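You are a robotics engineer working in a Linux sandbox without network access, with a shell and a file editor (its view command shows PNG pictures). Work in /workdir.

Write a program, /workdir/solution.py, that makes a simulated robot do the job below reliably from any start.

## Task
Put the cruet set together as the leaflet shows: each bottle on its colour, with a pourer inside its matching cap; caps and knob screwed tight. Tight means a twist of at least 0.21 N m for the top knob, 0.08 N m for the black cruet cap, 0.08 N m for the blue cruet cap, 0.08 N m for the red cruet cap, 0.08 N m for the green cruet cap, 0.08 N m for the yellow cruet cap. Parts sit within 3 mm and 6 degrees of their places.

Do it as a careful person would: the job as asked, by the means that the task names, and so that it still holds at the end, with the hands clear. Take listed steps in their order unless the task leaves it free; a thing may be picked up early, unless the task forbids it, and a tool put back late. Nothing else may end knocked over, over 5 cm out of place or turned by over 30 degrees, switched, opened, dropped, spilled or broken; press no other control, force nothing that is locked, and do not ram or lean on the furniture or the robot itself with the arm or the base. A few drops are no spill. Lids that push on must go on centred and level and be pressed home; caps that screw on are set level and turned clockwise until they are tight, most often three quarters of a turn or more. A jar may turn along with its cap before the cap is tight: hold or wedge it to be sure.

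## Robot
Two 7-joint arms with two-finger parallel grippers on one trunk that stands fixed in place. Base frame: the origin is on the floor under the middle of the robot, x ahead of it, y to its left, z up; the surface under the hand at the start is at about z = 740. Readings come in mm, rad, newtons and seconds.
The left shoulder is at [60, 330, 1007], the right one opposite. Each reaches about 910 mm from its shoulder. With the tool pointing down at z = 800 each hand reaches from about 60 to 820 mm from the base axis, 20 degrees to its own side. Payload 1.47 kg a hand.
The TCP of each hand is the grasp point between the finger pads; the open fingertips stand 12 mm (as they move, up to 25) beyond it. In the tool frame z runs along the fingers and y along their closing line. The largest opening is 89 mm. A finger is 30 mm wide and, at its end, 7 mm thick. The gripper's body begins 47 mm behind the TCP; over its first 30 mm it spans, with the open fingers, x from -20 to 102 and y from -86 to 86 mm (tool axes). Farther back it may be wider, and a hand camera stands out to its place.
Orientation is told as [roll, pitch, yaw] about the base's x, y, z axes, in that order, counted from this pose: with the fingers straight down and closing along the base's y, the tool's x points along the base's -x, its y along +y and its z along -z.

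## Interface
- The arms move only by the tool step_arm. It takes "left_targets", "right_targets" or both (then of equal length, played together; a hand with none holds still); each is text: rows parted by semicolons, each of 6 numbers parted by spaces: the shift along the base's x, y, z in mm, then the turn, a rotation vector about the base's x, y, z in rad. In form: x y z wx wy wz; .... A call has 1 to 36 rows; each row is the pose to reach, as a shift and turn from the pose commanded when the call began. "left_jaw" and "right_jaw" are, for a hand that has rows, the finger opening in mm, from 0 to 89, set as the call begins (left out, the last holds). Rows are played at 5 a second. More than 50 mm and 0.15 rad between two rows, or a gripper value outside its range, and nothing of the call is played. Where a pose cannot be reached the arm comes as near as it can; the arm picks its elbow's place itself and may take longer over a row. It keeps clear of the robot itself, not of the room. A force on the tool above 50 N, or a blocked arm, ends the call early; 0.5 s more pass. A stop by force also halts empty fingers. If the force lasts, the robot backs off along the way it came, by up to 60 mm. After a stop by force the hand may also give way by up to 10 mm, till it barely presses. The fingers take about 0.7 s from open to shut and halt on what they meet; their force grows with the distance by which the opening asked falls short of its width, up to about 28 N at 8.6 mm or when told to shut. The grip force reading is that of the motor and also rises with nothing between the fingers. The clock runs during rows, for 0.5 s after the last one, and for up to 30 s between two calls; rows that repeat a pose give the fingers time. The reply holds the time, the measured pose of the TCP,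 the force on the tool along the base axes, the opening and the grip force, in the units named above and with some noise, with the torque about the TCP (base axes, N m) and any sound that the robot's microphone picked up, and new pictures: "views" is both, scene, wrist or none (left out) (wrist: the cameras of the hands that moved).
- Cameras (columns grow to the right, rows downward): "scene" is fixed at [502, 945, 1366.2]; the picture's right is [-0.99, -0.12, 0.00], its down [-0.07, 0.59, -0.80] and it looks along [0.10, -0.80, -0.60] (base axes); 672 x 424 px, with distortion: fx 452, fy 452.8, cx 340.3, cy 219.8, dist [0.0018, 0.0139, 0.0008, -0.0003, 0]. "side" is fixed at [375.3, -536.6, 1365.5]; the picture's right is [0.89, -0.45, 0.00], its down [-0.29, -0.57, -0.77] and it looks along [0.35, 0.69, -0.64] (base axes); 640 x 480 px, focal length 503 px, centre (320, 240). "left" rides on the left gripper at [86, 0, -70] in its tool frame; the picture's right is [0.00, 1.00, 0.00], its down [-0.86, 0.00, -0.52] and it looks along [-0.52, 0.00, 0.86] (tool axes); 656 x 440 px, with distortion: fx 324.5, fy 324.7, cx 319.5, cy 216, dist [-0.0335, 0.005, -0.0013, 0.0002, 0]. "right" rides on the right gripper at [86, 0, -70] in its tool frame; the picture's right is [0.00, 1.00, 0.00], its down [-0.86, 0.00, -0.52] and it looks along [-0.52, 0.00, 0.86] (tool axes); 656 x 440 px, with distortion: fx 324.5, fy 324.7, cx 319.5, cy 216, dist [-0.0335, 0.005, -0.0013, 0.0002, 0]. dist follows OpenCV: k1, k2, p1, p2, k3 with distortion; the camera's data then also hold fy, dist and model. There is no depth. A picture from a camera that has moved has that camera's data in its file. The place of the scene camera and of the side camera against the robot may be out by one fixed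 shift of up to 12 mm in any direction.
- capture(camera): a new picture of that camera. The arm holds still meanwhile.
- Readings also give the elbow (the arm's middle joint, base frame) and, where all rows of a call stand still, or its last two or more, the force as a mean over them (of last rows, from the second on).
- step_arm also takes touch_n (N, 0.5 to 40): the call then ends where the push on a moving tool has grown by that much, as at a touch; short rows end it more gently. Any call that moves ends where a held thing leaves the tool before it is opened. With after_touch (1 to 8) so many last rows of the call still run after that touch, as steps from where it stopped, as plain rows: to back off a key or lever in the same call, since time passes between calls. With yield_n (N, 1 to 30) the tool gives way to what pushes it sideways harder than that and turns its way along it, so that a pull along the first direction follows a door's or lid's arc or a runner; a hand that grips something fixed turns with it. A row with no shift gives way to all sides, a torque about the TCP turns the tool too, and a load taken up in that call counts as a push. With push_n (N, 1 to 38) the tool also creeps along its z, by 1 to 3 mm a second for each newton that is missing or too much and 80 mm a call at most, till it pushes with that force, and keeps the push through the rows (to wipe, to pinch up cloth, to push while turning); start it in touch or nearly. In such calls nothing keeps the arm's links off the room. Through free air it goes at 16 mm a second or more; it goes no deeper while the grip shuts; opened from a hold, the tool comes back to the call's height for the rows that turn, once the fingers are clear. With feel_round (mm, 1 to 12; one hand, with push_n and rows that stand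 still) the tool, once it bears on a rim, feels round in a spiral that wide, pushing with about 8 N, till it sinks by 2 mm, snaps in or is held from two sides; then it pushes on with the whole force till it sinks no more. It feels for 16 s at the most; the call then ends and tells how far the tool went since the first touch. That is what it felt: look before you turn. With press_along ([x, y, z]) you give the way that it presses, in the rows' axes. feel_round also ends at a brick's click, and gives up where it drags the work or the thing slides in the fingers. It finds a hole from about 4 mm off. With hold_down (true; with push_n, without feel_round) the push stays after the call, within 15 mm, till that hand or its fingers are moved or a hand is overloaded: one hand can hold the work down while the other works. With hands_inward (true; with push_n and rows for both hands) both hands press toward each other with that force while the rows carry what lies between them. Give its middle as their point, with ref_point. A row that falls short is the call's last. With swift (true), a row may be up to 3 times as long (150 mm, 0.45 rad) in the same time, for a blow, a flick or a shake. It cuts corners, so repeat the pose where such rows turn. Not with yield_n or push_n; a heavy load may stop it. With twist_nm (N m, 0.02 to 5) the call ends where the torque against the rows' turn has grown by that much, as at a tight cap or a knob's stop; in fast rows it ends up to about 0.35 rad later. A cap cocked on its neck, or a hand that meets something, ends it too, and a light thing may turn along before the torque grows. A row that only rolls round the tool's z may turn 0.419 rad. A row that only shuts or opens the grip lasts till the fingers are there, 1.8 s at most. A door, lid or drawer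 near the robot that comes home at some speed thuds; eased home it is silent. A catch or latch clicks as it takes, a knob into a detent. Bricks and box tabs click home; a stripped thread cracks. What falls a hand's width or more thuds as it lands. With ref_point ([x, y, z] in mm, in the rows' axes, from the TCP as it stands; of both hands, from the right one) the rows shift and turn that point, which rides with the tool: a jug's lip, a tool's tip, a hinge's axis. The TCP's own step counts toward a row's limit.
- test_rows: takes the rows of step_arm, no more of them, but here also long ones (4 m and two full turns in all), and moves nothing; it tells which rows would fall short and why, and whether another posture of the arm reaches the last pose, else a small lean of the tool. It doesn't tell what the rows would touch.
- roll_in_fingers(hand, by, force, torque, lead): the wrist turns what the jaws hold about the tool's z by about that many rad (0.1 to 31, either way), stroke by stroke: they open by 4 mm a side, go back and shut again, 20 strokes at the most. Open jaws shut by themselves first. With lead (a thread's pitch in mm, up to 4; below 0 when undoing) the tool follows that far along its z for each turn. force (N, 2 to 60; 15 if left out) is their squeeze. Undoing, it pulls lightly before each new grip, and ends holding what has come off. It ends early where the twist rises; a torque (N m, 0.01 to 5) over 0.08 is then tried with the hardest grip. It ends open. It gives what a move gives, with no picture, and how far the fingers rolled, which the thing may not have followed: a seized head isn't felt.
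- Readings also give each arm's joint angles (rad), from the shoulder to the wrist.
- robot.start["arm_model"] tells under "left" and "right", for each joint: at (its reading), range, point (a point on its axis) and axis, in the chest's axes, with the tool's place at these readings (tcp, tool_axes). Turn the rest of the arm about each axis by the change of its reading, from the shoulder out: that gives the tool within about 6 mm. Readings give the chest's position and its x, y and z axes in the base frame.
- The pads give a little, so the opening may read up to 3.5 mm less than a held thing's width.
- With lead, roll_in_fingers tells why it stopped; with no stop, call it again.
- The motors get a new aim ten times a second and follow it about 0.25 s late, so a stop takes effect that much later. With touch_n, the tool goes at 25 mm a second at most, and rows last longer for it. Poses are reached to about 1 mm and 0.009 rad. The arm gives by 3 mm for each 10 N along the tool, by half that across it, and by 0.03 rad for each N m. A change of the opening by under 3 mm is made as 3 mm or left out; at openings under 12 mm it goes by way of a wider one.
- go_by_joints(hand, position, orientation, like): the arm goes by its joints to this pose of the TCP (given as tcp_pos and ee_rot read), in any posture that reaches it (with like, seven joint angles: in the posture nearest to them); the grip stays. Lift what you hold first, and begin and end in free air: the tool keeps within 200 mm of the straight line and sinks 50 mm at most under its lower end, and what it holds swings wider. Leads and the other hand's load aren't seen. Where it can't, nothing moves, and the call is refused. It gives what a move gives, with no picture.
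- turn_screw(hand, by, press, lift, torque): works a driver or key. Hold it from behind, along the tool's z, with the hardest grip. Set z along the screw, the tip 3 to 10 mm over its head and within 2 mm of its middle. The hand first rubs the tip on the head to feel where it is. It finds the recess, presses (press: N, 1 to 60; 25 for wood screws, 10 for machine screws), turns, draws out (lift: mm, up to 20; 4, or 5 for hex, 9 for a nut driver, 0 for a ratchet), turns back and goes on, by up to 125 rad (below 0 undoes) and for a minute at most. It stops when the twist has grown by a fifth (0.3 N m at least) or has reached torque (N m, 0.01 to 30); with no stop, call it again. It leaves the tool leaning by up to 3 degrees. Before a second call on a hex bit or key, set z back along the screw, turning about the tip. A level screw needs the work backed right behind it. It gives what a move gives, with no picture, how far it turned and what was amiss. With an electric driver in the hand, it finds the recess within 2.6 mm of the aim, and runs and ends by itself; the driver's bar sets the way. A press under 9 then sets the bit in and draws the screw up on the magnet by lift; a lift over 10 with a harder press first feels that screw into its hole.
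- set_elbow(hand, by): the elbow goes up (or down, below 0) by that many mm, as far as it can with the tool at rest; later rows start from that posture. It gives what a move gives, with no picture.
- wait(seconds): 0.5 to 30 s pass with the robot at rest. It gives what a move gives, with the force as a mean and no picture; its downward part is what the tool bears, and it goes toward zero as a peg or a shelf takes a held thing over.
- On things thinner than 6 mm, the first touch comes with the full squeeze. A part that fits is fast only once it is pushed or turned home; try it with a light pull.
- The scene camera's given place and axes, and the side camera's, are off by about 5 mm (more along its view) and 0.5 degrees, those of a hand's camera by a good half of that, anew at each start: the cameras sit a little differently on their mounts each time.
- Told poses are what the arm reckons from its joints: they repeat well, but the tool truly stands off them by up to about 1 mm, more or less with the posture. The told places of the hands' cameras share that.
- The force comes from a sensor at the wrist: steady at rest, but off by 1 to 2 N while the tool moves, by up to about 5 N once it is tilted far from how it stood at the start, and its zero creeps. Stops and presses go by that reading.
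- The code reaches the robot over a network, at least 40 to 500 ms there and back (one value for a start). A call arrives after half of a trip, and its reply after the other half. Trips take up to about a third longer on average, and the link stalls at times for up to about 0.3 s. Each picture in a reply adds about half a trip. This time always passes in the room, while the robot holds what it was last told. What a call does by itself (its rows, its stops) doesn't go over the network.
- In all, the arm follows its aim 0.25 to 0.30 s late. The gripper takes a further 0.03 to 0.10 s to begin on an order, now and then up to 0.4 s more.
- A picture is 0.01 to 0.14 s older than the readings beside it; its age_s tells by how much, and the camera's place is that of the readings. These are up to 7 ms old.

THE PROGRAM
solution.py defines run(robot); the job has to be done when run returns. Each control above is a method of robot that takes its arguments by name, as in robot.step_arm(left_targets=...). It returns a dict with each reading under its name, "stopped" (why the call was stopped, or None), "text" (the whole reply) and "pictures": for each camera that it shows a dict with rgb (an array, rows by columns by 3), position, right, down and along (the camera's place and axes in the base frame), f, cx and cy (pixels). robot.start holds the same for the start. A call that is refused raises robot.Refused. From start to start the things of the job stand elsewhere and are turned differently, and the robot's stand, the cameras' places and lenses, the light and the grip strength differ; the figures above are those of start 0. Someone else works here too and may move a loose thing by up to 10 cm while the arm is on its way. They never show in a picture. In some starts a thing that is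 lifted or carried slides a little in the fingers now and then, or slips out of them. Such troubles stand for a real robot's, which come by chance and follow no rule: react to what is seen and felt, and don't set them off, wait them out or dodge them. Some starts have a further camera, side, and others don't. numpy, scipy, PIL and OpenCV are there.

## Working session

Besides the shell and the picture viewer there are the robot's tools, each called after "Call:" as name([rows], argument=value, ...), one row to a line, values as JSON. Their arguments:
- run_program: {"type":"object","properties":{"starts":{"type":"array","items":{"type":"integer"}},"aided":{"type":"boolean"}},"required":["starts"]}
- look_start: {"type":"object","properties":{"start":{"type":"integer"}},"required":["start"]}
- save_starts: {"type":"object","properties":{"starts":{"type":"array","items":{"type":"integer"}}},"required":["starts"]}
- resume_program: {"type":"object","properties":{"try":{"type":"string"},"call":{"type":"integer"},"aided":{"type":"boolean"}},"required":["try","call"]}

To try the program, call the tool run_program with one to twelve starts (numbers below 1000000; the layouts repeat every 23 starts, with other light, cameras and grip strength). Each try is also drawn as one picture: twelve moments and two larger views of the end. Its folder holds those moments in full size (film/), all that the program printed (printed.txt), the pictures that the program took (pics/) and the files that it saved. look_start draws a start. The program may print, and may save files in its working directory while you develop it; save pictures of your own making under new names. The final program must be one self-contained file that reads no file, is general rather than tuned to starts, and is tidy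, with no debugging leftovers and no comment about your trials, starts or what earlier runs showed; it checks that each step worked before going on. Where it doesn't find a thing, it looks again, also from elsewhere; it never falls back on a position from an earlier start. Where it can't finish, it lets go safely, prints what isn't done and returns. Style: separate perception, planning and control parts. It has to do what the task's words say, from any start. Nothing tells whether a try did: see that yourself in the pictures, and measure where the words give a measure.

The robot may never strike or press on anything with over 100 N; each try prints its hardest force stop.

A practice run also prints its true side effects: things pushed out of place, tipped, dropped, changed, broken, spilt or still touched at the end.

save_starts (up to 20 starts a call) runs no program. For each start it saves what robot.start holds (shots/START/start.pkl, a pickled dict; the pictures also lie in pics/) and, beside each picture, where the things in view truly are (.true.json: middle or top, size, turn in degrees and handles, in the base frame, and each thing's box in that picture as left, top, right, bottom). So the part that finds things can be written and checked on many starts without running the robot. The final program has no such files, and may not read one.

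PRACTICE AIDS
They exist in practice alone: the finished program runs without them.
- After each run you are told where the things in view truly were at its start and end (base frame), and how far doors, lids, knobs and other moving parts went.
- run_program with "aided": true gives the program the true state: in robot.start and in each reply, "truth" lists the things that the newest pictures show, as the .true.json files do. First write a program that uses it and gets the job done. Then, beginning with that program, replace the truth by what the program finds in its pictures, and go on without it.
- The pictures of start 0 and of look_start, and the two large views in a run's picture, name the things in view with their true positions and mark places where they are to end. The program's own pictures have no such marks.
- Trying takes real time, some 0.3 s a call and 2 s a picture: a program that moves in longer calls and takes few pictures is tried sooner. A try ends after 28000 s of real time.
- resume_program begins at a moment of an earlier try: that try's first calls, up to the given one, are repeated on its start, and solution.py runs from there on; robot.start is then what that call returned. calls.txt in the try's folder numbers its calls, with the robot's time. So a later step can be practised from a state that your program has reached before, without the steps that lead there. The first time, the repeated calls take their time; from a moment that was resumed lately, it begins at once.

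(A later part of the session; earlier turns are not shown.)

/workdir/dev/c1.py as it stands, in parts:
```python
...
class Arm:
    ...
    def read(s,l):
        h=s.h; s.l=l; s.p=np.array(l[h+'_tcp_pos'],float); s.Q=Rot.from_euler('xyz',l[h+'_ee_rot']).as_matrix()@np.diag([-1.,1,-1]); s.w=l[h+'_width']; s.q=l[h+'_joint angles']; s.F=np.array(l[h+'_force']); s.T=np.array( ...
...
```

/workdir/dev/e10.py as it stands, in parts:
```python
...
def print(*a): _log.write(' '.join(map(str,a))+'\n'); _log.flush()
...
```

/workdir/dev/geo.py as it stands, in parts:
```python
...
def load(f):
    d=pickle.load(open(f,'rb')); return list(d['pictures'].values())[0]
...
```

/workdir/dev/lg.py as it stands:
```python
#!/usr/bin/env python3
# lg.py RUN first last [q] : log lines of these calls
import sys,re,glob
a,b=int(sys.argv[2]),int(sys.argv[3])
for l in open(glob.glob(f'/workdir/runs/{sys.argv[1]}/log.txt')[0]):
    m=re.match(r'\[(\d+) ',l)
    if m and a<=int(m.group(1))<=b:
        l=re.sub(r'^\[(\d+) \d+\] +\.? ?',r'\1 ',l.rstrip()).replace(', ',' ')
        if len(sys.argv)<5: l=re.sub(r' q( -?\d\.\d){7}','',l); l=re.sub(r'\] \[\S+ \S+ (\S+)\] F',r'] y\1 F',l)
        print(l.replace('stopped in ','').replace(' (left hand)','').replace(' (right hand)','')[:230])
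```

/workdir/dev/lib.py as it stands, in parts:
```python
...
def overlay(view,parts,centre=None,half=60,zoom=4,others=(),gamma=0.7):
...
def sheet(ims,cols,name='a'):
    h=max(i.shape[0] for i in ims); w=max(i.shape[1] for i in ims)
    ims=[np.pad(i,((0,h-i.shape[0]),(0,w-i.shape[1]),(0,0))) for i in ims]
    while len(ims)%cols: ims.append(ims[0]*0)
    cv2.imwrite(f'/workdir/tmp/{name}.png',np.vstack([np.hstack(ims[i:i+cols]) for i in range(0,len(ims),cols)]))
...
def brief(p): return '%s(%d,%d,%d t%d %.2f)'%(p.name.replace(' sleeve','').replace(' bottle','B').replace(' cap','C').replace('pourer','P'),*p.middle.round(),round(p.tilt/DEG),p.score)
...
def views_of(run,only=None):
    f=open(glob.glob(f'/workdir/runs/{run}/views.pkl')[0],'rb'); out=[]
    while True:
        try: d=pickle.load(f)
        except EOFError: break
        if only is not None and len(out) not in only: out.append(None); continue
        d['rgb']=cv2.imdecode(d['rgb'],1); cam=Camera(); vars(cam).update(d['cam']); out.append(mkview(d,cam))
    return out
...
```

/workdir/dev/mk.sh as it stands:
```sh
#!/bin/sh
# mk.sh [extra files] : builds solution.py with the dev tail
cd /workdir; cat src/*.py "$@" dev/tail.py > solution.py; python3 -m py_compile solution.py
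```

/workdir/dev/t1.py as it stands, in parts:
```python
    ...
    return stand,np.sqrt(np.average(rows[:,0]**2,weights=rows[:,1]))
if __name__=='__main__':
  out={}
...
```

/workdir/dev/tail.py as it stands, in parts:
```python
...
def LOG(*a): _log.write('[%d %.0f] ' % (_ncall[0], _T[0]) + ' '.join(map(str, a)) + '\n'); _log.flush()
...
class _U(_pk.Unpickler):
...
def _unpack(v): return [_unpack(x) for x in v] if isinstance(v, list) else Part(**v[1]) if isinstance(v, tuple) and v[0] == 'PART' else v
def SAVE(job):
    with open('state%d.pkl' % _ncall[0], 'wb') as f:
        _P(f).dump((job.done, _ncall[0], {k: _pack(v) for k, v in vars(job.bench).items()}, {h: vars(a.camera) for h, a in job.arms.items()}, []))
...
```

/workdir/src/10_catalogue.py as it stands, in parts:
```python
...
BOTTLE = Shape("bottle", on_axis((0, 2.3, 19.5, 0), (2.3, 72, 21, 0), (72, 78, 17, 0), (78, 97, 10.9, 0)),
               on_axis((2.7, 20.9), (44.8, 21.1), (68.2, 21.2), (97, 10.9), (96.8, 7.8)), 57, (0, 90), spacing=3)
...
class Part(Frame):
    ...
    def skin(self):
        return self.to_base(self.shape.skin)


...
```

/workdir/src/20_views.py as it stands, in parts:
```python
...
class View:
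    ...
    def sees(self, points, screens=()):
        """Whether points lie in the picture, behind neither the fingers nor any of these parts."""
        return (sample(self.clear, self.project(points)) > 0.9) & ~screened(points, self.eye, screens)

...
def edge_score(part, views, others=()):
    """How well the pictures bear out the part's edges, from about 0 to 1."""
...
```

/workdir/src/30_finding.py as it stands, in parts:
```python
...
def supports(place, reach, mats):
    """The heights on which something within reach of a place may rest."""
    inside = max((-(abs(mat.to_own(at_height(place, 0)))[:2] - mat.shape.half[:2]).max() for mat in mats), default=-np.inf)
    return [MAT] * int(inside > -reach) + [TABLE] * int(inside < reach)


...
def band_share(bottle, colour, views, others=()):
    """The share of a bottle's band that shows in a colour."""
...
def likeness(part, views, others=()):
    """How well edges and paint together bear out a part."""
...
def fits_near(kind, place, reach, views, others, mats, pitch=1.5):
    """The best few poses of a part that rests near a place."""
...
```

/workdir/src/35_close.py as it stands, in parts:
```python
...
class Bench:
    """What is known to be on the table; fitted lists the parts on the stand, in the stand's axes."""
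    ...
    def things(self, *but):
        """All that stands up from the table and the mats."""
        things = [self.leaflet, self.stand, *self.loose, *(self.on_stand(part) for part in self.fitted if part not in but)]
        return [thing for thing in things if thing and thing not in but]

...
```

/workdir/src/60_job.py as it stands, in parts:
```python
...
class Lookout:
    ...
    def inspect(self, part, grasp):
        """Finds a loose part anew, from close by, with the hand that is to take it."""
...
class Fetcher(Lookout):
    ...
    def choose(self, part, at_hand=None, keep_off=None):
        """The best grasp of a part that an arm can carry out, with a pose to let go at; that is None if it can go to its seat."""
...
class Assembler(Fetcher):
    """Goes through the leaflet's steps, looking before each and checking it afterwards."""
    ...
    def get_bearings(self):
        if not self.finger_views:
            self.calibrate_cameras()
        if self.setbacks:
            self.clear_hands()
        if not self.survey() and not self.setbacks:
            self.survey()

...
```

```bash
cd /workdir; for s in 46 48 49 53 54 56; do echo == $s; grep -A60 "==== TIGHTEN knob" runs/023_start$s/log.txt | grep " \. r " | head -4 | sed 's/F \[.*\] w/w/' | cut -c1-200; done; echo; grep " \. r " runs/023_start53/log.txt | awk -F'[][ ]' '$2<1090' | tail -8 | sed 's/F \[.*\] w/w/' | cut -c1-200;  grep " \. r " runs/023_start53/log.txt | grep "jaw=60" | sed 's/F \[.*\] w/w/' | cut -c1-200; python3 - <<'E'
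import pickle,glob
d=pickle.load(open(sorted(glob.glob('shots/*/start.pkl'))[0],'rb'))
import pprint; pprint.pprint(d['arm_model']['right'])
E
```

```text
== 46
[229 461]   . r 32 jaw=0 [374.2, 133.2, 944.7] [0.003, 1.049, -1.504] w 0.0 q 0.8 0.1 -0.0 2.3 1.7 0.7 -2.2 
[230 469]   . r 10 touch_n=4 [374.7, 132.7, 787.2] [0.003, 1.049, -1.506] w 0.0 q 0.8 0.5 -0.0 2.2 2.0 0.8 -2.7 
[231 471]   . r 14 touch_n=3 [374.6, 132.3, 781.5] [0.003, 1.049, -1.506] w 0.0 q 0.8 0.5 -0.0 2.2 2.0 0.8 -2.7 ['stopped in row 9 (right hand): TOUCH']
[232 473]   . r 6  [374.7, 132.4, 781.4] [0.007, 1.054, -1.501] w 0.0 q 0.8 0.5 -0.0 2.2 2.0 0.8 -2.7 
== 48
[247 582]   . r 33 jaw=0 [430.0, 147.9, 945.0] [0.004, 1.051, -1.56] w 0.0 q 2.7 -0.9 -1.7 2.2 0.2 0.0 -1.3 
[248 590]   . r 10 touch_n=4 [430.1, 147.7, 787.6] [0.002, 1.051, -1.564] w 0.0 q 2.8 -1.3 -2.0 2.2 0.0 -0.2 -1.5 
[249 593]   . r 14 touch_n=3 [430.0, 147.7, 780.8] [0.002, 1.053, -1.564] w 0.0 q 2.8 -1.3 -2.0 2.2 0.0 -0.2 -1.5 ['stopped in row 9 (right hand): TOUCH']
[250 595]   . r 6  [429.9, 147.6, 780.7] [0.007, 1.056, -1.557] w 0.0 q 2.8 -1.3 -2.0 2.2 0.0 -0.2 -1.5 
== 49
[234 457]   . r 32 jaw=0 [445.7, 133.4, 944.9] [0.002, 1.049, -1.808] w 0.0 q 0.8 0.2 -0.0 2.1 1.9 0.5 -2.2 
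[235 465]   . r 10 touch_n=4 [445.3, 132.5, 788.0] [0.002, 1.049, -1.81] w 0.0 q 0.8 0.5 -0.1 2.1 2.3 0.7 -2.7 
[236 467]   . r 14 touch_n=3 [445.3, 132.6, 781.2] [0.002, 1.049, -1.81] w 0.0 q 0.8 0.6 -0.1 2.1 2.3 0.7 -2.7 ['stopped in row 10 (right hand): TOUCH']
[237 469]   . r 6  [445.3, 132.5, 781.1] [0.002, 1.054, -1.808] w 0.0 q 0.8 0.6 -0.1 2.1 2.3 0.7 -2.7 
== 53
[165 367]   . r 30 jaw=0 [410.0, 105.5, 944.4] [0.0, 1.047, -1.454] w 0.0 q 0.8 0.1 -0.2 2.2 1.5 0.9 -2.2 
[166 375]   . r 10 touch_n=4 [410.2, 105.0, 787.0] [-0.002, 1.047, -1.455] w 0.0 q 0.8 0.5 -0.2 2.2 1.8 0.9 -2.6 
[167 378]   . r 14 touch_n=3 [410.3, 105.0, 780.8] [-0.002, 1.047, -1.455] w 0.0 q 0.8 0.5 -0.2 2.1 1.8 0.9 -2.6 ['stopped in row 11 (right hand): TOUCH']
[168 379]   . r 6  [410.3, 104.8, 780.7] [-0.002, 1.052, -1.454] w 0.0 q 0.8 0.5 -0.1 2.1 1.8 0.9 -2.6 
== 54
[256 517]   . r 28 jaw=0 [352.1, 37.3, 944.4] [0.01, 1.044, -1.712] w 0.0 q 1.1 -0.2 -0.3 2.6 1.8 0.5 -2.3 
[257 525]   . r 10 touch_n=4 [353.2, 37.0, 787.6] [0.01, 1.044, -1.712] w 0.0 q 1.0 0.3 -0.3 2.6 2.2 0.9 -2.8 
[258 527]   . r 14 touch_n=3 [352.3, 37.5, 781.1] [0.01, 1.044, -1.712] w 0.0 q 1.0 0.3 -0.3 2.5 2.2 0.9 -2.8 ['stopped in row 9 (right hand): TOUCH']
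[259 529]   . r 6  [352.3, 37.3, 780.9] [0.009, 1.049, -1.712] w 0.0 q 1.0 0.3 -0.3 2.5 2.2 0.9 -2.8 
== 56
[175 392]   . r 28 jaw=0 [349.4, 261.1, 945.0] [-0.007, 1.049, -1.761] w 0.0 q 1.2 0.3 -0.0 1.9 2.1 0.3 -2.3 
[176 399]   . r 10 touch_n=4 [349.3, 259.7, 787.3] [-0.005, 1.049, -1.763] w 0.0 q 1.2 0.7 -0.1 1.9 2.5 0.5 -2.7 
[177 402]   . r 14 touch_n=3 [349.7, 259.8, 782.3] [-0.007, 1.049, -1.765] w 0.0 q 1.2 0.7 -0.1 1.9 2.5 0.6 -2.7 ['stopped in row 10 (right hand): TOUCH']
[178 404]   . r 6  [349.8, 259.9, 782.2] [-0.005, 1.054, -1.761] w 0.0 q 1.2 0.7 -0.1 1.9 2.5 0.6 -2.7 

[1033 2343]   . r 11  [399.6, -4.8, 831.9] [-0.004, 0.005, -2.445] w 30.4 q 2.8 -0.5 -2.0 2.2 -0.6 0.8 0.5 
[1034 2345]   . r 1 touch_n=4 [399.8, -5.0, 800.3] [-0.004, 0.005, -2.445] w 30.4 q 2.9 -0.5 -2.1 2.2 -0.7 0.8 0.5 
[1035 2349]   . r 17 touch_n=2.5 [400.3, -5.1, 783.9] [-0.002, 0.005, -2.445] w 30.4 q 2.9 -0.6 -2.1 2.2 -0.8 0.8 0.6 ['stopped in row 15 (right hand): TOUCH']
[1036 2350]   . r 1 jaw=42.4 [400.3, -5.1, 783.9] [-0.002, 0.005, -2.445] w 42.4 q 2.9 -0.6 -2.1 2.2 -0.8 0.8 0.6 
[1037 2356]   . r 28  [329.7, -520.1, 969.4] [0.004, 0.0, 2.527] w 42.4 q 0.7 -1.1 -1.0 2.4 -0.8 1.6 0.8 
[1087 2460]   . r 31 jaw=60 [413.4, 61.2, 944.1] [0.079, 1.518, -1.407] w 60.4 q 2.2 -1.8 -1.8 2.4 -0.9 0.2 -1.0 
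[1088 2467]   . r 9 touch_n=4 [414.0, 61.0, 818.0] [0.063, 1.518, -1.424] w 60.4 q 2.2 -1.9 -2.0 2.3 -0.6 0.2 -1.6 
[1089 2469]   . r 7 touch_n=4 [413.7, 92.7, 817.5] [0.136, 1.512, -1.356] w 60.4 q 2.3 -1.9 -2.0 2.3 -0.6 0.1 -1.5 ['the right forearm leant on something, up to 43 N', 'hardest press of base, trunk or
[1087 2460]   . r 31 jaw=60 [413.4, 61.2, 944.1] [0.079, 1.518, -1.407] w 60.4 q 2.2 -1.8 -1.8 2.4 -0.9 0.2 -1.0 
[1127 2560]   . r 31 jaw=60 [414.2, 61.7, 944.7] [0.005, 1.518, -1.475] w 60.0 q 2.2 -1.7 -1.7 2.5 -0.4 0.1 -1.4 ['hardest press of base, trunk or arm so far: 39 N', 'stops so far: 1']
[1167 2663]   . r 31 jaw=60 [414.6, 61.5, 945.4] [0.05, 1.522, -1.431] w 60.0 q 2.2 -1.7 -1.8 2.4 -0.6 0.1 -1.2 ['hardest press of base, trunk or arm so far: 48 N', 'stops so far: 2']
[1207 2762]   . r 31 jaw=60 [414.2, 62.1, 945.0] [-0.005, 1.515, -1.487] w 60.0 q 2.2 -1.7 -1.8 2.4 -0.6 0.1 -1.3 ['hardest press of base, trunk or arm so far: 49 N', 'stops so far: 3']
[1247 2858]   . r 31 jaw=60 [414.1, 61.4, 944.4] [0.052, 1.52, -1.426] w 60.0 q 2.2 -1.7 -1.8 2.4 -0.5 0.1 -1.3 ['hardest press of base, trunk or arm so far: 49 N', 'stops so far: 4']
[1287 2955]   . r 31 jaw=60 [413.7, 61.9, 944.6] [-0.077, 1.518, -1.56] w 60.0 q 2.2 -1.7 -1.8 2.4 -0.6 0.1 -1.2 ['hardest press of base, trunk or arm so far: 49 N', 'stops so far: 5']
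{'at': [1.41703, -0.50039, -0.85626, 2.15688, -0.38101, 1.34425, -2.42723],
 'axis': [[0.0, 0.0, 1.0],
          [-0.9882, 0.1532, 0.0],
          [-0.0735, -0.4741, 0.8774],
          [-0.5459, 0.7554, 0.3624],
          [0.736, 0.6391, -0.2234],
          [-0.6557, 0.755, -0.0001],
          [0.001, 0.0008, -1.0]],
 'point': [[60.0, -330.0, 0.0],
           [60.0, -330.0, 0.0],
           [38.5, -468.9, 257.1],
           [82.3, -445.2, 273.6],
           [365.4, -237.5, 267.2],
           [365.4, -237.5, 267.2],
           [422.9, -187.6, 170.3]],
 'range': [[-3.05433, 3.05433],
           [-2.02458, 2.05949],
           [-3.05433, 3.05433],
           [-0.05236, 3.15905],
           [-3.05433, 3.05433],
           [-1.65806, 3.10669],
           [-3.05433, 3.05433]],
 'slides': [False, False, False, False, False, False, False],
 'tcp': [423.0, -187.5, 20.5],
 'tool_axes': [[-1.0, -0.0007, -0.001],
               [-0.0007, 1.0, 0.0008],
               [0.001, 0.0008, -1.0]]}
```

```bash
cd /workdir; python3 dev/sm.py '023_start57' | cut -c1-1500; grep -n "PRINT" runs/023_start57/log.txt | head -3
```

```text
023_start57 S19/19 |81 guard *err* h h h G0.4 |114 long h C(0.3 -0.3 0.5 0.29) |135 knob h P5.90 |170 Tknob B0.33 G0.3 |263 redB R e |350 yellowB R e |394 blackB R !!424 black bottle slipped S11/11 |451 blackB P-4.20 I(1 t90 0.70) e L |530 P R *rim* |574 P R e |617 P e R e |661 P R e |704 blueC I(none) !!711 blue cap is not where it was S5/5 |738 blueC P-3.60 e R e |812 redC !!818 left arm: a pose is out of reach !!819 left arm: a pose is out of reach !!820 left arm: a pose is out of reach !!821 left arm: a pose is out of reach !!822 left arm: a pose is out of reach !!823 left arm: a pose is out of reach !!826 fit red cap; fit green cap; fit yellow cap; fit black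 cap; tighten gre END 826 1824 cpu 126
552:[424 940] PRINT Setback on trying to fit the black bottle: the black bottle slipped
920:[711 1577] PRINT Setback on trying to fit the blue cap: the blue cap is not where it was
1044:[818 1815] PRINT Setback on trying to fit the red cap: left arm: a pose is out of reach
```

```bash
cd /workdir; python3 dev/lg.py 023_start57 770 826 q | sed 's/F \[.*\] w/w/' | cut -c1-260; python3 dev/lg.py 023_start53 1020 1034 q | sed 's/F \[.*\] w/w/' | cut -c1-200
```

```text
770 r 1 jaw=42.4 [421.6 -79.2 784.1] [0.003 0.002 -2.445] w 42.0 q 0.1 0.3 0.5 2.4 -0.2 0.6 0.1
771 r 26  [329.4 -519.9 970.7] [0.002 -0.002 2.528] w 42.0 q -0.6 -0.5 -0.1 2.5 -0.0 1.1 0.0
772 test every row is in reach
773 l 21 jaw=89 [368.6 -48.0 944.7] [0.005 0.004 1.504] w 88.7 q 2.7 -0.8 -1.5 1.9 -0.8 1.4 -0.2
774 l 5 touch_n=4 [367.9 -48.1 840.3] [-0.002 -0.001 1.506] w 88.7 q 2.8 -0.9 -1.7 2.1 -1.0 1.1 -0.1
775 view 138
776 l 8 jaw=89 [402.4 -59.6 840.3] [0.0 -0.004 2.356] w 88.7 q 2.9 -0.8 -1.9 2.0 -0.9 1.1 0.6
777 view 139
777 INSPECT blue cap(421.7,-79.4,739.8 t0 h9.8 s0.86) -> blue cap(421.1,-79.8,739.6 t1 h0.1 s0.78)
778 l 1 by=67.4 [401.4 -59.5 840.4] [0.0 -0.004 2.354] w 88.7 q 3.0 -0.6 -2.1 2.0 -0.6 1.0 0.5 ['left hand out of reach approached as far as the arm can: row 1']
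779 test every row is in reach
779 GRASP left 7.3 43 [421.4 -79.9 784.   -0.8   0.   -0. ] final
780 l 8 jaw=43 [421.9 -80.3 813.0] [0.0 -0.004 2.354] w 42.3 q 3.1 -0.8 -2.0 1.8 -0.9 1.1 0.6
781 l 6 touch_n=4 [421.2 -80.2 784.4] [0.0 -0.004 2.354] w 42.3 q 3.1 -0.9 -2.0 1.9 -1.0 1.0 0.7
782 l 1 jaw=0 [421.2 -80.2 784.5] [0.0 -0.004 2.354] w 30.8 q 3.1 -0.9 -2.0 1.9 -1.0 1.0 0.7
783 l 4  [420.9 -80.0 809.5] [0.0 -0.004 2.354] w 30.8 q 3.0 -0.9 -2.0 1.8 -0.9 1.1 0.6
784 l 14  [336.2 151.2 931.9] [-0.005 0.009 2.629] w 30.8 q 1.8 -0.9 -1.0 2.5 -0.8 1.3 0.7
785 view 140
785 INHAND 0.0 blue cap(336.3,151.3,887.0 t0 h15.7 s0.78)
785 STAND stand(426.4,101.0,740.0 t0 h150.9 s0.63) stand(426.1,101.0,740.0 t0 h150.4 s0.57)
785 NECK [-0.   0.2] 0.6121319895163472
786 l 6  [376.0 129.1 927.9] [-0.005 0.009 2.629] w 30.8 q 1.9 -0.8 -1.1 2.4 -0.8 1.2 0.7
787 l 1 touch_n=4 [374.9 129.4 919.4] [-0.007 0.009 2.629] w 30.8 q 1.9 -0.8 -1.2 2.4 -0.8 1.2 0.7
788 l 27 touch_n=2.5 [375.8 129.4 890.4] [-0.005 0.009 2.629] w 30.8 q 1.9 -0.8 -1.2 2.4 -0.8 1.1 0.7 ['row 26: TOUCH']
789 l 1 jaw=38.8 [375.8 129.3 890.4] [-0.006 0.009 2.62] w 38.8 q 1.9 -0.8 -1.2 2.4 -0.8 1.1 0.7
790 l 7  [375.8 129.0 890.1] [0.003 0.001 -1.405] w 38.8 q 1.6 -0.4 -1.0 2.5 -0.4 0.9 2.6
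791 l 1 jaw=0 [375.9 129.0 890.2] [0.003 0.001 -1.407] w 30.4 q 1.6 -0.4 -1.0 2.5 -0.4 0.9 2.6
792 l 1  [376.2 128.7 890.1] [0.002 0.003 -1.407] w 30.4 q 1.6 -0.4 -1.0 2.5 -0.4 0.9 2.6
793 l 19 twist_nm=0.06 [376.4 128.8 887.7] [-0.002 -0.003 0.274] w 30.4 q 2.1 -1.2 -1.3 2.4 -1.1 1.5 -1.5
794 l 1 jaw=38 [375.9 129.5 887.7] [0.007 -0.003 0.274] w 37.6 q 2.1 -1.2 -1.3 2.4 -1.1 1.5 -1.5
795 l 14  [376.2 129.3 888.1] [0.003 0.004 -1.405] w 37.6 q 1.6 -0.4 -1.0 2.5 -0.4 0.9 2.6
796 l 1 jaw=0 [376.3 129.3 888.2] [0.003 0.004 -1.405] w 30.8 q 1.6 -0.4 -1.0 2.5 -0.4 0.9 2.6
797 l 1  [376.6 129.0 888.1] [0.003 0.004 -1.405] w 30.8 q 1.6 -0.4 -1.0 2.5 -0.4 0.9 2.6
798 l 19 twist_nm=0.06 [375.4 128.5 885.9] [0.002 0.002 0.276] w 30.8 q 2.1 -1.2 -1.3 2.4 -1.1 1.5 -1.5
799 l 1 jaw=38 [376.2 129.4 886.5] [0.003 0.002 0.276] w 38.1 q 2.1 -1.2 -1.3 2.4 -1.1 1.5 -1.5
800 l 14  [375.8 129.1 886.1] [0.002 0.002 -1.403] w 38.1 q 1.6 -0.4 -1.0 2.5 -0.4 0.9 2.6
801 l 1 jaw=0 [375.7 129.4 886.1] [0.002 0.002 -1.407] w 30.4 q 1.6 -0.4 -1.0 2.5 -0.4 0.9 2.6
802 l 1  [376.0 129.2 886.1] [0.002 0.002 -1.407] w 30.4 q 1.6 -0.4 -1.0 2.5 -0.4 0.9 2.6
803 l 19 twist_nm=0.06 [376.3 129.0 884.3] [0.002 0.004 0.995] w 30.4 q 2.1 -1.1 -1.3 2.4 -1.0 1.4 -0.8 ['row 17: the torque grew by the amount asked']
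804 l 1 jaw=38 [375.7 130.3 884.3] [0.002 0.004 0.995] w 37.6 q 2.1 -1.1 -1.3 2.4 -1.0 1.4 -0.8
805 l 2  [375.4 129.7 930.2] [0.0 0.004 0.995] w 37.6 q 2.1 -1.1 -1.2 2.4 -0.9 1.5 -0.8
806 l 14 jaw=89 [345.0 147.0 944.5] [-0.002 0.0 2.627] w 88.4 q 1.7 -0.8 -1.0 2.5 -0.7 1.3 0.6
807 view 141
807 STAND stand(426.7,100.7,740.0 t0 h150.7 s0.58) stand(426.5,100.9,740.0 t0 h150.6 s0.65)
808 l 7  [376.4 129.6 945.3] [-0.002 0.0 2.627] w 88.4 q 1.8 -0.7 -1.1 2.4 -0.7 1.2 0.6
809 l 1 jaw=0 [376.2 129.7 945.2] [-0.002 0.0 2.627] w 0.0 q 1.8 -0.7 -1.1 2.4 -0.7 1.2 0.6
810 l 1 touch_n=4 [376.2 129.7 911.6] [-0.002 0.0 2.627] w 0.0 q 1.8 -0.7 -1.2 2.4 -0.7 1.1 0.6
811 l 15 touch_n=2.5 [375.7 129.6 897.5] [-0.002 0.0 2.627] w 0.0 q 1.9 -0.7 -1.2 2.4 -0.7 1.1 0.6 ['row 13: TOUCH']
812 l 1  [375.6 129.7 917.8] [0.0 0.002 2.627] w 0.0 q 1.8 -0.7 -1.1 2.4 -0.7 1.2 0.6
812 PROUD -0.09999807445342412
812 ==== FIT red cap
813 l 18  [330.0 520.3 970.1] [-0.002 0.001 -2.526] w 0.0 q 0.8 -1.1 -1.0 2.4 -0.9 1.6 0.8
814 test every row is in reach
815 l 22 jaw=89 [490.5 -68.7 944.5] [0.001 0.002 -3.131] w 88.7 q 3.1 -0.7 -2.0 1.5 -0.7 1.3 1.2
816 l 4 touch_n=4 [489.4 -68.5 850.3] [0.002 0.002 -3.14] w 88.7 q 3.1 -0.9 -2.0 1.7 -0.8 1.2 1.2
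817 view 142
818 l 7 jaw=89 [498.0 -97.2 849.6] [0.005 0.0 2.485] w 88.7 q 3.1 -1.4 -1.6 1.5 -1.4 1.6 0.7 ['left hand out of reach approached as far as the arm can: row 6 (row 6: joint 1 at its end (1 is a
818 PRINT Setback on trying to fit the red cap: left arm: a pose is out of reach
819 l 28  [498.6 -96.3 863.7] [0.004 0.0 2.485] w 88.7 q 3.1 -1.3 -1.6 1.5 -1.3 1.6 0.7 ['left hand out of reach approached as far as the arm can: row 1 (row 1: joint 1 at its end (1 is at the
819 PRINT Setback on trying to fit the red cap: left arm: a pose is out of reach
820 l 28  [499.2 -95.3 875.9] [0.004 0.0 2.485] w 88.7 q 3.1 -1.2 -1.6 1.4 -1.2 1.6 0.7 ['left hand out of reach approached as far as the arm can: row 1 (row 1: joint 1 at its end (1 is at the 
820 PRINT Setback on trying to fit the red cap: left arm: a pose is out of reach
821 l 27  [499.9 -94.6 888.8] [0.007 0.007 2.494] w 88.7 q 3.1 -1.2 -1.6 1.4 -1.2 1.6 0.7 ['left hand out of reach approached as far as the arm can: row 1 (row 1: joint 1 at its end (1 is at t
821 PRINT Setback on trying to fit the red cap: left arm: a pose is out of reach
822 l 27  [501.6 -93.1 898.7] [0.007 0.005 2.495] w 88.7 q 3.1 -1.2 -1.6 1.4 -1.2 1.6 0.7 ['left hand out of reach approached as far as the arm can: row 1 (row 1: joint 1 at its end (1 is at t
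822 PRINT Setback on trying to fit the red cap: left arm: a pose is out of reach
823 l 26  [502.7 -91.4 911.0] [0.009 0.005 2.503] w 88.7 q 3.1 -1.2 -1.6 1.4 -1.1 1.6 0.7 ['left hand out of reach approached as far as the arm can: row 1 (row 1: joint 1 at its end (1 is at t
823 PRINT Setback on trying to fit the red cap: left arm: a pose is out of reach
824 l 26  [503.5 -91.1 919.3] [0.007 0.005 2.503] w 88.7 q 3.1 -1.1 -1.6 1.4 -1.1 1.6 0.7 ['left hand out of reach approached as far as the arm can: row 1 (row 1: joint 1 at its end (1 is at th
825 l 26  [504.0 -90.4 927.5] [0.01 0.011 2.507] w 88.7 q 3.1 -1.1 -1.6 1.4 -1.1 1.6 0.7 ['left hand out of reach approached as far as the arm can: row 1 (row 1: joint 1 at its end (1 is at th
826 l 25  [505.7 -88.5 935.5] [0.01 0.012 2.515] w 88.7 q 3.1 -1.1 -1.6 1.4 -1.1 1.6 0.7 ['left hand out of reach approached as far as the arm can: row 1 (row 1: joint 1 at its end (1 is at th
826 PRINT Not done: fit the red cap; fit the green cap; fit the yellow cap; fit the black cap; tighten the green cap; tighten the yellow cap; tighten the black cap; tighten the blue cap; tighten the red cap.
826 END cpu 126
1020 l 20  [330.1 519.7 970.0] [-0.003 0.004 -2.526] w 0.0 q 0.1 -0.6 -0.6 2.5 -0.4 1.2 0.3
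1021 test every row is in reach
1022 r 24 jaw=89 [522.8 -134.1 944.7] [-0.007 -0.004 -1.993] w 88.8 q 2.3 -0.8 -1.5 1.9 -0.9 1.4 -0.2
1023 r 4 touch_n=4 [522.1 -134.2 849.8] [-0.002 0.003 -1.993] w 88.8 q 2.4 -0.9 -1.7 2.0 -1.0 1.2 -0.1
1024 view 174
1025 r 8 jaw=89 [557.1 -138.4 849.9] [-0.002 0.0 -2.878] w 88.8 q 2.5 -0.8 -1.9 1.9 -0.9 1.2 0.7
1026 view 175
1026 INSPECT black cap(583.7,-131.0,750.0 t1 h0.1 s0.65) -> black cap(584.1,-130.3,749.8 t0 h0.0 s0.61)
1026 TRUTH black cruet cap [584.0 -130.0 766.0] 121.0 0 [750.0 783.0]
1027 r 1 by=74.2 [557.3 -138.4 850.0] [-0.003 0.0 -2.876] w 88.8 q 3.0 -0.4 -2.6 1.9 -0.3 0.9 0.3
1028 test every row is in reach
1028 GRASP right 7.3 43 [ 584.3 -130.4  794.2    0.3   -0.     0. ] [399.6  -5.1 784.5   0.7   0.   -0. ]
1029 r 9 jaw=43 [584.8 -130.7 821.5] [-0.002 0.0 -2.878] w 42.8 q 2.9 -0.6 -2.4 1.8 -0.5 0.9 0.4
1030 r 6 touch_n=4 [583.8 -130.1 794.2] [-0.002 0.0 -2.878] w 42.8 q 2.8 -0.7 -2.3 1.8 -0.6 0.9 0.5
1031 r 1 jaw=0 [583.8 -130.1 794.2] [-0.002 0.0 -2.878] w 30.4 q 2.8 -0.7 -2.3 1.8 -0.6 0.9 0.5
1032 r 4  [584.3 -130.5 819.0] [-0.003 0.0 -2.878] w 30.4 q 2.8 -0.7 -2.3 1.8 -0.6 0.9 0.5
1033 r 11  [399.6 -4.8 831.9] [-0.004 0.005 -2.445] w 30.4 q 2.8 -0.5 -2.0 2.2 -0.6 0.8 0.5
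1034 r 1 touch_n=4 [399.8 -5.0 800.3] [-0.004 0.005 -2.445] w 30.4 q 2.9 -0.5 -2.1 2.2 -0.7 0.8 0.5
```

```bash
cd /workdir; cat > dev/t22.py <<'E'
import re,glob,numpy as np
rows=[]
for f in sorted(glob.glob('runs/02[23]_*/log.txt')):
    last={}
    for l in open(f):
        m=re.match(r'\[(\d+) (\d+)\] +\. ([lr]) (\d+) .*?\[([^\]]*)\] \[([^\]]*)\].* q ((?:-?\d\.\d ?){7})',l)
        if not m: continue
        h=m[3]; p=np.array(eval(m[5])); q=np.array(m[7].split(),float)
        parked=abs(p[0]-330)<3 and abs(abs(p[1])-520)<3
        if parked: last[h]=[q,None,f.split('/')[1],m[1],0,None]; rows.append(last[h]+[h]); last[h]=rows[-1]
        elif h in last:
            r=last[h]; r[4]+=1
            if r[1] is None or q[0]>r[1][0]: r[1]=q; r[5]=p
rows=[r for r in rows if r[1] is not None]
import collections
c=collections.defaultdict(list)
for r in rows: c[(r[6],round(round(r[0][2]/.2)*.2,1))].append(r[1][0])
for k in sorted(c): v=np.array(c[k]); print(k,len(v),'max q1>2:',(v>2).sum(),'>2.8:',(v>2.8).sum())
for r in rows:
    if r[0][2]>-.5 and r[1][0]>2: print(r)
E
python3 dev/t22.py
```

```text
('l', -1.0) 8 max q1>2: 7 >2.8: 4
('l', -0.8) 7 max q1>2: 4 >2.8: 2
('l', -0.6) 13 max q1>2: 0 >2.8: 0
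('l', -0.4) 30 max q1>2: 1 >2.8: 0
('l', -0.2) 115 max q1>2: 2 >2.8: 0
('l', 0.0) 60 max q1>2: 0 >2.8: 0
('l', 0.2) 18 max q1>2: 0 >2.8: 0
('l', 0.4) 8 max q1>2: 0 >2.8: 0
('l', 0.6) 1 max q1>2: 0 >2.8: 0
('r', -1.0) 5 max q1>2: 5 >2.8: 3
('r', -0.8) 14 max q1>2: 5 >2.8: 0
('r', -0.6) 13 max q1>2: 1 >2.8: 0
('r', -0.4) 13 max q1>2: 0 >2.8: 0
('r', -0.2) 118 max q1>2: 0 >2.8: 0
('r', 0.0) 56 max q1>2: 0 >2.8: 0
('r', 0.2) 14 max q1>2: 0 >2.8: 0
[array([-0.3, -0.5, -0.3,  2.5, -0.1,  1.1,  0.1]), array([ 2.3,  0.9, -2.4,  2.5,  0.6,  1.4, -0.5]), '022_start1', '11', 82, array([355.4, 292.2, 981.4]), 'l']
[array([-0.2, -0.5, -0.4,  2.5, -0.2,  1.2,  0.2]), array([ 2.7,  0.4, -2.2,  2.3,  0.4,  1.1, -0.3]), '023_start54', '1088', 117, array([391.5, 119.4, 944.8]), 'l']
[array([-0.3, -0.5, -0.3,  2.5, -0.1,  1.1,  0.1]), array([ 2.7,  0.4, -2.2,  2.3,  0.4,  1.1, -0.3]), '023_start54', '1250', 54, array([392.1, 118.2, 944.8]), 'l']
```

```bash
cd /workdir; python3 dev/sm.py '023_start55' | cut -c1-900; grep -E "INSPECT|TRUTH|SURVEY|GRASP|PRINT" runs/023_start55/log.txt | cut -c1-260 | tail -32; ls -la runs/023_start55 | head; cat dev/lib.py
```

```text
023_start55 S19/19 |81 guard h G-1.0 |128 knob h P6.00 |163 Tknob B0.32 G-1.0 |230 blueB e |257 redB I(1 t90 0.77) L I(none) !!285 red bottle is not where it was S14/14 |311 redB P-3.80 I(1 t90 0.75) R I(6 t0 0.77) |363 greenB I(none) !!370 green bottle is not where it was S13/13 |397 greenB P-4.90 I(none) !!411 green bottle is not where it was S13/13 |438 greenB P-4.10 I(none) !!452 green bottle is not where it was S13/13 |479 greenB P-3.90 I(none) !!493 green bottle is not where it was S13/13 |520 greenB P-4.00 I(none) !!534 green bottle is not where it was S13/13 |561 greenB P-3.80 I(none) !!576 green bottle is not where it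 was !!578 fit green bottle; fit yellow bottle; fit black bottle; fit pourer; fit END 578 1289 cpu 171
[311 683] SURVEY stand(426.2,200.6,740.0 t0 h-110.9 s0.74) 14 14 yellow bottle(658.4,57.1,749.5 t0 h-0.0 s0.79) black bottle(716.9,-44.9,750.3 t0 h0.0 s0.78) green bottle(810.1,-45.7,740.2 t1 h-0.2 s0.45) red cap(546.5,-182.9,750.1 t0 h-0.0 s0.90) blue cap(733
[327 739] INSPECT red bottle(487.0,4.6,761.3 t90 h140.7 s0.70) -> red bottle(486.7,3.9,761.0 t90 h140.6 s0.75)
[327 739]    TRUTH red banded cruet [448.0, 35.0, 761.0] 51.0 90 [732.0, 790.0]
[328 739] GRASP right 3.9 54 [442.   40.6 778.8   2.5  -0.3  -0.3] [417.5 -16.3 802.4   2.4   0.6   0.8]
[343 785] INSPECT red bottle(410.1,-10.0,743.0 t8 h140.1 s0.75) -> red bottle(414.7,-13.1,740.1 t0 h-0.0 s0.77)
[343 785]    TRUTH red banded cruet [415.0, -13.0, 788.0] -10.0 0 [740.0, 837.0]
[344 785] GRASP left 7.3 34 [414.6 -13.1 849.   -0.8   0.   -0. ] final
[350 797]    TRUTH red banded cruet [428.0, 180.0, 967.0] 14.0 0 [918.0, 1015.0]
[370 845] INSPECT green bottle(810.1,-45.7,740.2 t1 h-0.2 s0.45) -> None
[370 845]    TRUTH green banded cruet [803.0, -45.0, 798.0] -24.0 0 [750.0, 847.0]
[370 845] PRINT Setback on trying to fit the green bottle: the green bottle is not where it was
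[397 890] SURVEY stand(426.9,200.5,740.0 t0 h-111.1 s0.70) 13 13 yellow bottle(660.0,57.1,750.5 t0 h0.0 s0.77) green bottle(805.1,-45.4,750.7 t0 h-0.0 s0.75) black bottle(717.4,-45.0,750.7 t1 h-0.0 s0.75) blue cap(733.3,-159.4,750.8 t0 h0.0 s0.90) red cap(547.
[411 932] INSPECT green bottle(805.1,-45.4,750.7 t0 h-0.0 s0.75) -> None
[411 932]    TRUTH green banded cruet [803.0, -45.0, 798.0] -24.0 0 [750.0, 847.0]
[411 932] PRINT Setback on trying to fit the green bottle: the green bottle is not where it was
[438 976] SURVEY stand(426.7,200.6,740.0 t0 h-111.1 s0.70) 13 13 black bottle(717.1,-45.2,750.8 t1 h0.0 s0.76) yellow bottle(658.6,57.0,749.2 t0 h-0.0 s0.75) green bottle(804.9,-45.3,750.9 t0 h0.0 s0.73) green cap(634.0,-167.2,750.8 t0 h-0.0 s0.86) blue cap(73
[452 1018] INSPECT green bottle(804.9,-45.3,750.9 t0 h0.0 s0.73) -> None
[452 1018]    TRUTH green banded cruet [803.0, -45.0, 798.0] -24.0 0 [750.0, 847.0]
[452 1018] PRINT Setback on trying to fit the green bottle: the green bottle is not where it was
[479 1060] SURVEY stand(426.2,200.5,740.0 t0 h-110.9 s0.73) 13 13 yellow bottle(658.3,57.0,749.4 t0 h-0.0 s0.79) black bottle(717.0,-45.2,749.9 t0 h0.0 s0.78) red cap(546.9,-183.0,750.2 t0 h-0.0 s0.89) blue cap(733.3,-159.5,750.4 t0 h0.1 s0.87) green cap(634.1
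[493 1103] INSPECT green bottle(805.2,-45.4,750.2 t0 h-0.0 s0.71) -> None
[493 1103]    TRUTH green banded cruet [803.0, -45.0, 798.0] -24.0 0 [750.0, 847.0]
[493 1103] PRINT Setback on trying to fit the green bottle: the green bottle is not where it was
[520 1147] SURVEY stand(427.0,200.5,740.0 t0 h-111.2 s0.70) 13 13 yellow bottle(659.9,57.0,751.0 t0 h-0.0 s0.77) green bottle(804.9,-45.3,750.8 t0 h0.0 s0.76) black bottle(717.2,-44.9,750.9 t1 h-0.0 s0.75) blue cap(733.1,-159.3,750.9 t0 h-0.0 s0.91) red cap(54
[534 1189] INSPECT green bottle(804.9,-45.3,750.8 t0 h0.0 s0.76) -> None
[534 1189]    TRUTH green banded cruet [803.0, -45.0, 798.0] -24.0 0 [750.0, 847.0]
[534 1189] PRINT Setback on trying to fit the green bottle: the green bottle is not where it was
[561 1233] SURVEY stand(426.7,200.7,740.0 t0 h-111.2 s0.71) 13 13 yellow bottle(658.6,57.0,749.0 t0 h-0.0 s0.75) black bottle(717.0,-45.1,749.7 t0 h-0.0 s0.74) green bottle(805.0,-45.4,750.4 t0 h0.0 s0.71) green cap(634.2,-167.1,750.6 t0 h0.0 s0.86) blue cap(7
[576 1280] INSPECT green bottle(805.0,-45.4,750.4 t0 h0.0 s0.71) -> None
[576 1280]    TRUTH green banded cruet [803.0, -45.0, 798.0] -24.0 0 [750.0, 847.0]
[576 1280] PRINT Setback on trying to fit the green bottle: the green bottle is not where it was
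[578 1289] PRINT Not done: fit the green bottle; fit the yellow bottle; fit the black bottle; fit the pourer; fit the pourer; fit the pourer; fit the pourer; fit the pourer; fit the blue cap; fit the red cap; fit the green cap; fit the yellow cap; fit the blac
total 1576
drwxr-xr-x  2 agent agent    4096 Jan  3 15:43 .
drwxr-xr-x 58 agent agent    4096 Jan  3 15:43 ..
-rw-r--r--  1 agent agent   12004 Jan  1  1970 calls.txt
-rw-r--r--  1 agent agent 1247468 Jan  1  1970 film.png
-rw-r--r--  1 agent agent   80829 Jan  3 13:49 log.txt
-rw-r--r--  1 agent agent     919 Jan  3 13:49 printed.txt
-rw-r--r--  1 agent agent  114876 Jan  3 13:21 solution.py
-rw-r--r--  1 agent agent    5058 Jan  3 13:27 state104.pkl
-rw-r--r--  1 agent agent    5071 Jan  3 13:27 state106.pkl
import glob,pickle,time,sys
for _f in sorted(glob.glob('/workdir/src/*.py')): exec(compile(open(_f).read(),_f,'exec'))
np.set_printoptions(precision=2,suppress=True,linewidth=160)
ALL=[23,24,25,26,4,5,6,7,8,9,10,11]; OLD=[0,1,2,3]
def shots(s): return pickle.load(open(f'/workdir/data/s{s}.pkl','rb'))
def mkview(d,cam): return View(d,d['tcp'],d['axes'],d['width'],cam)
def truths(S):
    T={}
    for d in S:
        for t in d['truth'] or []:
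            T[(t['name'],tuple(np.round(np.array(t['centre'])/8)) if t['name']=='pourer' else 0)]=t
    out=[]
    for t in T.values():
        if not any(o['name']==t['name'] and norm(np.subtract(o['centre'],t['centre']))<4 for o in out): out.append(t)
    return out
def overlay(view,parts,centre=None,half=60,zoom=4,others=(),gamma=0.7):
    im=np.clip(view.picture['rgb']/view.camera.tint*0.7,0,1)**gamma
    im=(255*im[...,::-1]).astype(np.uint8)
    if centre is None: c=np.array([328,220.]); size=(656*zoom,440*zoom)
    else: c=view.project(np.array(centre,float)); size=(int(2*half*zoom),)*2
    M=np.array([[zoom,0,size[0]/2-zoom*c[0]],[0,zoom,size[1]/2-zoom*c[1]]])
    out=cv2.warpAffine(im,M,size,flags=cv2.INTER_CUBIC)
    for p in parts:
        pts,_=visible_edges(p,view,[o for o in others if o is not p])
        for q in view.project(pts)@M[:,:2].T+M[:,2]:
            if 0<=q[0]<size[0]-1 and 0<=q[1]<size[1]-1: out[int(q[1]+.5-(zoom>2)*.5):int(q[1]+.5-(zoom>2)*.5)+1+(zoom>2),int(q[0]+.5-(zoom>2)*.5):int(q[0]+.5-(zoom>2)*.5)+1+(zoom>2)]=(255,0,255)
    return out
def sheet(ims,cols,name='a'):
    h=max(i.shape[0] for i in ims); w=max(i.shape[1] for i in ims)
    ims=[np.pad(i,((0,h-i.shape[0]),(0,w-i.shape[1]),(0,0))) for i in ims]
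    while len(ims)%cols: ims.append(ims[0]*0)
    cv2.imwrite(f'/workdir/tmp/{name}.png',np.vstack([np.hstack(ims[i:i+cols]) for i in range(0,len(ims),cols)]))
def label(im,t): cv2.putText(im,t,(3,13),0,.45,(0,255,255),1); return im

def shape_of(t):
    n=t['name']
    for k,sh in (('stand',STAND),('guard',GUARD),('short',SHORT_SLEEVE),('long',LONG_SLEEVE),('knob',KNOB),('cap',CAP),('banded',BOTTLE),('pourer',POURER)):
        if k in n: return sh
def setup(s):
    S=shots(s); cams={}; FV=[]
    for h,i in (('left',0),('right',2)):
        cam=cams[h]=Camera()
        F=[mkview(d,cam) for d in S[i:i+2]]; find_fingers(cam,F); calibrate(F); FV+=F; cam.tint=table_tint(F[0])
    V=[mkview(d,cams[d['hand']]) for d in S if d['name']=='s']
    mats=find_mats(V); leaf=find_leaflet(V,mats); cams['fixed']=calibrate(FV,V,mats+[leaf])
    return S,cams,V
CANDS=[]
EXTRA=[]
def DEBUG(c,*a): CANDS.extend(c); a and EXTRA.append(a)
KINDS=[(SHORT_SLEEVE,''),(GUARD,''),(LONG_SLEEVE,''),(KNOB,'')]+[(BOTTLE,c) for c in COLOURS]+[(POURER,'')]*5+[(CAP,c) for c in COLOURS]
def brief(p): return '%s(%d,%d,%d t%d %.2f)'%(p.name.replace(' sleeve','').replace(' bottle','B').replace(' cap','C').replace('pourer','P'),*p.middle.round(),round(p.tilt/DEG),p.score)
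def found(s):
    SH={v.name:v for v in globals().values() if isinstance(v,(Shape,Slab))}
    F=[Part(SH[n],o,a,c) for n,o,a,c in pickle.load(open(f'/workdir/data/found{s}.pkl','rb'))]
    return F+fittings_of(F[:2])
def oblique(p,V,F,want):
    W=[v for v in V if v.sees(p.skin(),[f for f in F if f is not p and f.shape is BOTTLE]).mean()>.95] or V
    return min(W,key=lambda v:abs(np.arctan2(apart(v.eye,p.middle),300)/DEG-want))
def views_of(run,only=None):
    f=open(glob.glob(f'/workdir/runs/{run}/views.pkl')[0],'rb'); out=[]
    while True:
        try: d=pickle.load(f)
        except EOFError: break
        if only is not None and len(out) not in only: out.append(None); continue
        d['rgb']=cv2.imdecode(d['rgb'],1); cam=Camera(); vars(cam).update(d['cam']); out.append(mkview(d,cam))
    return out
def LOG(*a): print(*a)
```

```bash
cd /workdir; python3 dev/lg.py 023_start55 404 411 q | sed 's/F \[.*\] w/w/' | cut -c1-200; cat > tmp/o1.py <<'E'

def run(robot):
    job = Assembler(robot); job.get_bearings()
    LOG('MATS', *map(brief, [*job.bench.mats, job.bench.leaflet]))
    part = [p for p in job.bench.loose if p.kind == (BOTTLE, 'green')][0]
    SAVE(job)
    grasp, _ = job.choose(part)
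    try: job.inspect(part, grasp)
    except Setback as e: print(e)
E
dev/mk.sh tmp/o1.py
```

```text
404 l 1  [474.2 231.6 892.6] [0.001 0.002 -2.569] w 0.0 q -0.3 -0.1 0.5 2.3 0.0 0.9 0.8
404 PROUD -4.899996144427746
405 l 17  [329.6 520.2 970.0] [0.004 -0.002 -2.529] w 0.0 q -0.6 -0.5 -0.0 2.5 -0.0 1.1 0.0
406 test every row is in reach
407 r 22 jaw=89 [750.8 -59.6 944.6] [0.0 0.382 -2.88] w 88.7 q 0.3 0.7 0.2 1.2 -0.2 0.8 0.2
408 r 3 touch_n=4 [750.9 -60.0 894.9] [0.0 0.384 -2.882] w 88.7 q 0.3 0.8 0.2 1.3 -0.2 0.7 0.3
409 view 89
410 r 3 jaw=89 [736.6 -6.8 895.0] [0.0 0.384 -2.88] w 88.7 q 0.4 0.8 0.1 1.2 -0.3 0.8 0.3
411 view 90
411 INSPECT green bottle(805.1,-45.4,750.7 t0 h-0.0 s0.75) -> None
411 TRUTH green banded cruet [803.0 -45.0 798.0] -24.0 0 [750.0 847.0]
411 PRINT Setback on trying to fit the green bottle: the green bottle is not where it was
```

Call:
run_program(starts=[55], aided=true)

```text
start 55: the program ran to its end; ended at 92 s after 44 calls; force stops 0; side effects: none; picture: runs/024_start55/film.png
truly, at the start (base frame, mm): cruet stand middle [635.0, 200.0, 815.0], turned -90.0 degrees; short sleeve middle [632.0, 472.0, 768.0], turned -58.0 degrees; long sleeve middle [661.0, 575.0, 773.0], turned 168.0 degrees; ring guard middle [745.0, 444.0, 760.0], turned 93.0 degrees; black banded cruet middle [715.0, -45.0, 798.0], turned -90.0 degrees; pourer middle [552.0, -75.0, 763.0], turned -23.0 degrees; blue banded cruet middle [565.0, 30.0, 798.0], turned -90.0 degrees; pourer middle [579.0, -19.0, 763.0], turned -60.0 degrees; red banded cruet middle [778.0, 137.0, 760.0], turned -178.0 degrees; pourer middle [525.0, -33.0, 763.0], turned 24.0 degrees; green banded cruet middle [803.0, -45.0, 798.0], turned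 -24.0 degrees; pourer middle [626.0, -117.0, 763.0], turned -89.0 degrees; yellow banded cruet middle [658.0, 57.0, 798.0], turned -133.0 degrees; pourer middle [634.0, -79.0, 763.0], turned 7.0 degrees; top knob middle [600.0, 362.0, 763.0], turned -157.0 degrees; black cruet cap middle [658.0, -25.0, 766.0], turned 128.0 degrees
truly, at the end (base frame, mm): cruet stand middle [635.0, 200.0, 815.0], turned -90.0 degrees; short sleeve middle [632.0, 472.0, 768.0], turned -58.0 degrees; long sleeve middle [661.0, 575.0, 773.0], turned 168.0 degrees; ring guard middle [745.0, 444.0, 760.0], turned 93.0 degrees; black banded cruet middle [715.0, -45.0, 798.0], turned -90.0 degrees; pourer middle [552.0, -75.0, 763.0], turned -23.0 degrees; blue banded cruet middle [565.0, 30.0, 798.0], turned -90.0 degrees; pourer middle [579.0, -19.0, 763.0], turned -60.0 degrees; red banded cruet middle [778.0, 137.0, 760.0], turned -178.0 degrees; pourer middle [525.0, -33.0, 763.0], turned 24.0 degrees; green banded cruet middle [803.0, -45.0, 798.0], turned -24.0 degrees; pourer middle [626.0, -117.0, 763.0], turned -89.0 degrees; yellow banded cruet middle [658.0, 57.0, 798.0], turned -133.0 degrees; pourer middle [634.0, -79.0, 763.0], turned 7.0 degrees; top knob middle [600.0, 362.0, 763.0], turned -157.0 degrees; black cruet cap middle [658.0, -25.0, 766.0], turned 128.0 degrees
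the green bottle is not where it was
```

```bash
cd /workdir; export OMP_NUM_THREADS=1; grep -E "MATS|INSPECT" runs/024_start55/log.txt | cut -c1-300; cat > dev/t23.py <<'E'
exec(open('dev/lib.py').read())
import io
src=open('dev/tail.py').read(); import pickle as _pk, io as _io
exec(src[src.index('_IDS ='):src.index('def SAVE')])
def state(run,call=None):
    f=sorted(glob.glob(f'runs/{run}/state{call or "*"}.pkl'))[-1]
    n,calls,b,cams,_=_U(open(f,'rb')).load(); bench=Bench(); vars(bench).update({k:_unpack(v) for k,v in b.items()}); return bench
if __name__=='__main__' and len(sys.argv)>1:
    V=views_of('024_start55')[-2:]; b=state('024_start55')
    p=[p for p in b.loose if p.kind==(BOTTLE,'green')][0]; others=b.things(p)
    F=fits_near(p.kind,p.middle,16,V,others,b.mats,1.0)
    for f in F: print(brief(f),likeness(f,V,others),edge_score(f,V,others),band_share(f,'green',V,others),[v.sees(f.skin()).mean() for v in V])
    print(edge_score(p,V,others),supports(p.middle,24,b.mats))
    sheet([overlay(v,[p],None,zoom=1) for v in V],2)
E
python3 dev/t23.py 1
```

```text
[37 53] MATS left mat(665.4,443.8,740.0 t0 h-0.1 s0.73) right mat(664.0,-76.0,740.0 t0 h-0.1 s0.54) leaflet(1030.4,198.8,809.5 t60 h179.9 s0.71)
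[44 91] INSPECT green bottle(803.0,-45.9,750.2 t0 h-0.0 s0.75) -> None
greenB(803,-46,807 t0 0.78) 0.0 0.7767632841971509 0.0 [np.float64(1.0), np.float64(1.0)]
greenB(803,-47,797 t0 0.58) 0.0 0.5795892510701055 0.0 [np.float64(1.0), np.float64(1.0)]
greenB(798,-47,761 t90 0.16) 0.03330392778253495 0.15985708491765205 0.02170187 [np.float64(1.0), np.float64(1.0)]
greenB(812,-48,761 t91 0.15) 0.040312552349731405 0.15217655105719755 0.03508772 [np.float64(1.0), np.float64(1.0)]
0.766486935971843 [750.0, 740.0]
```

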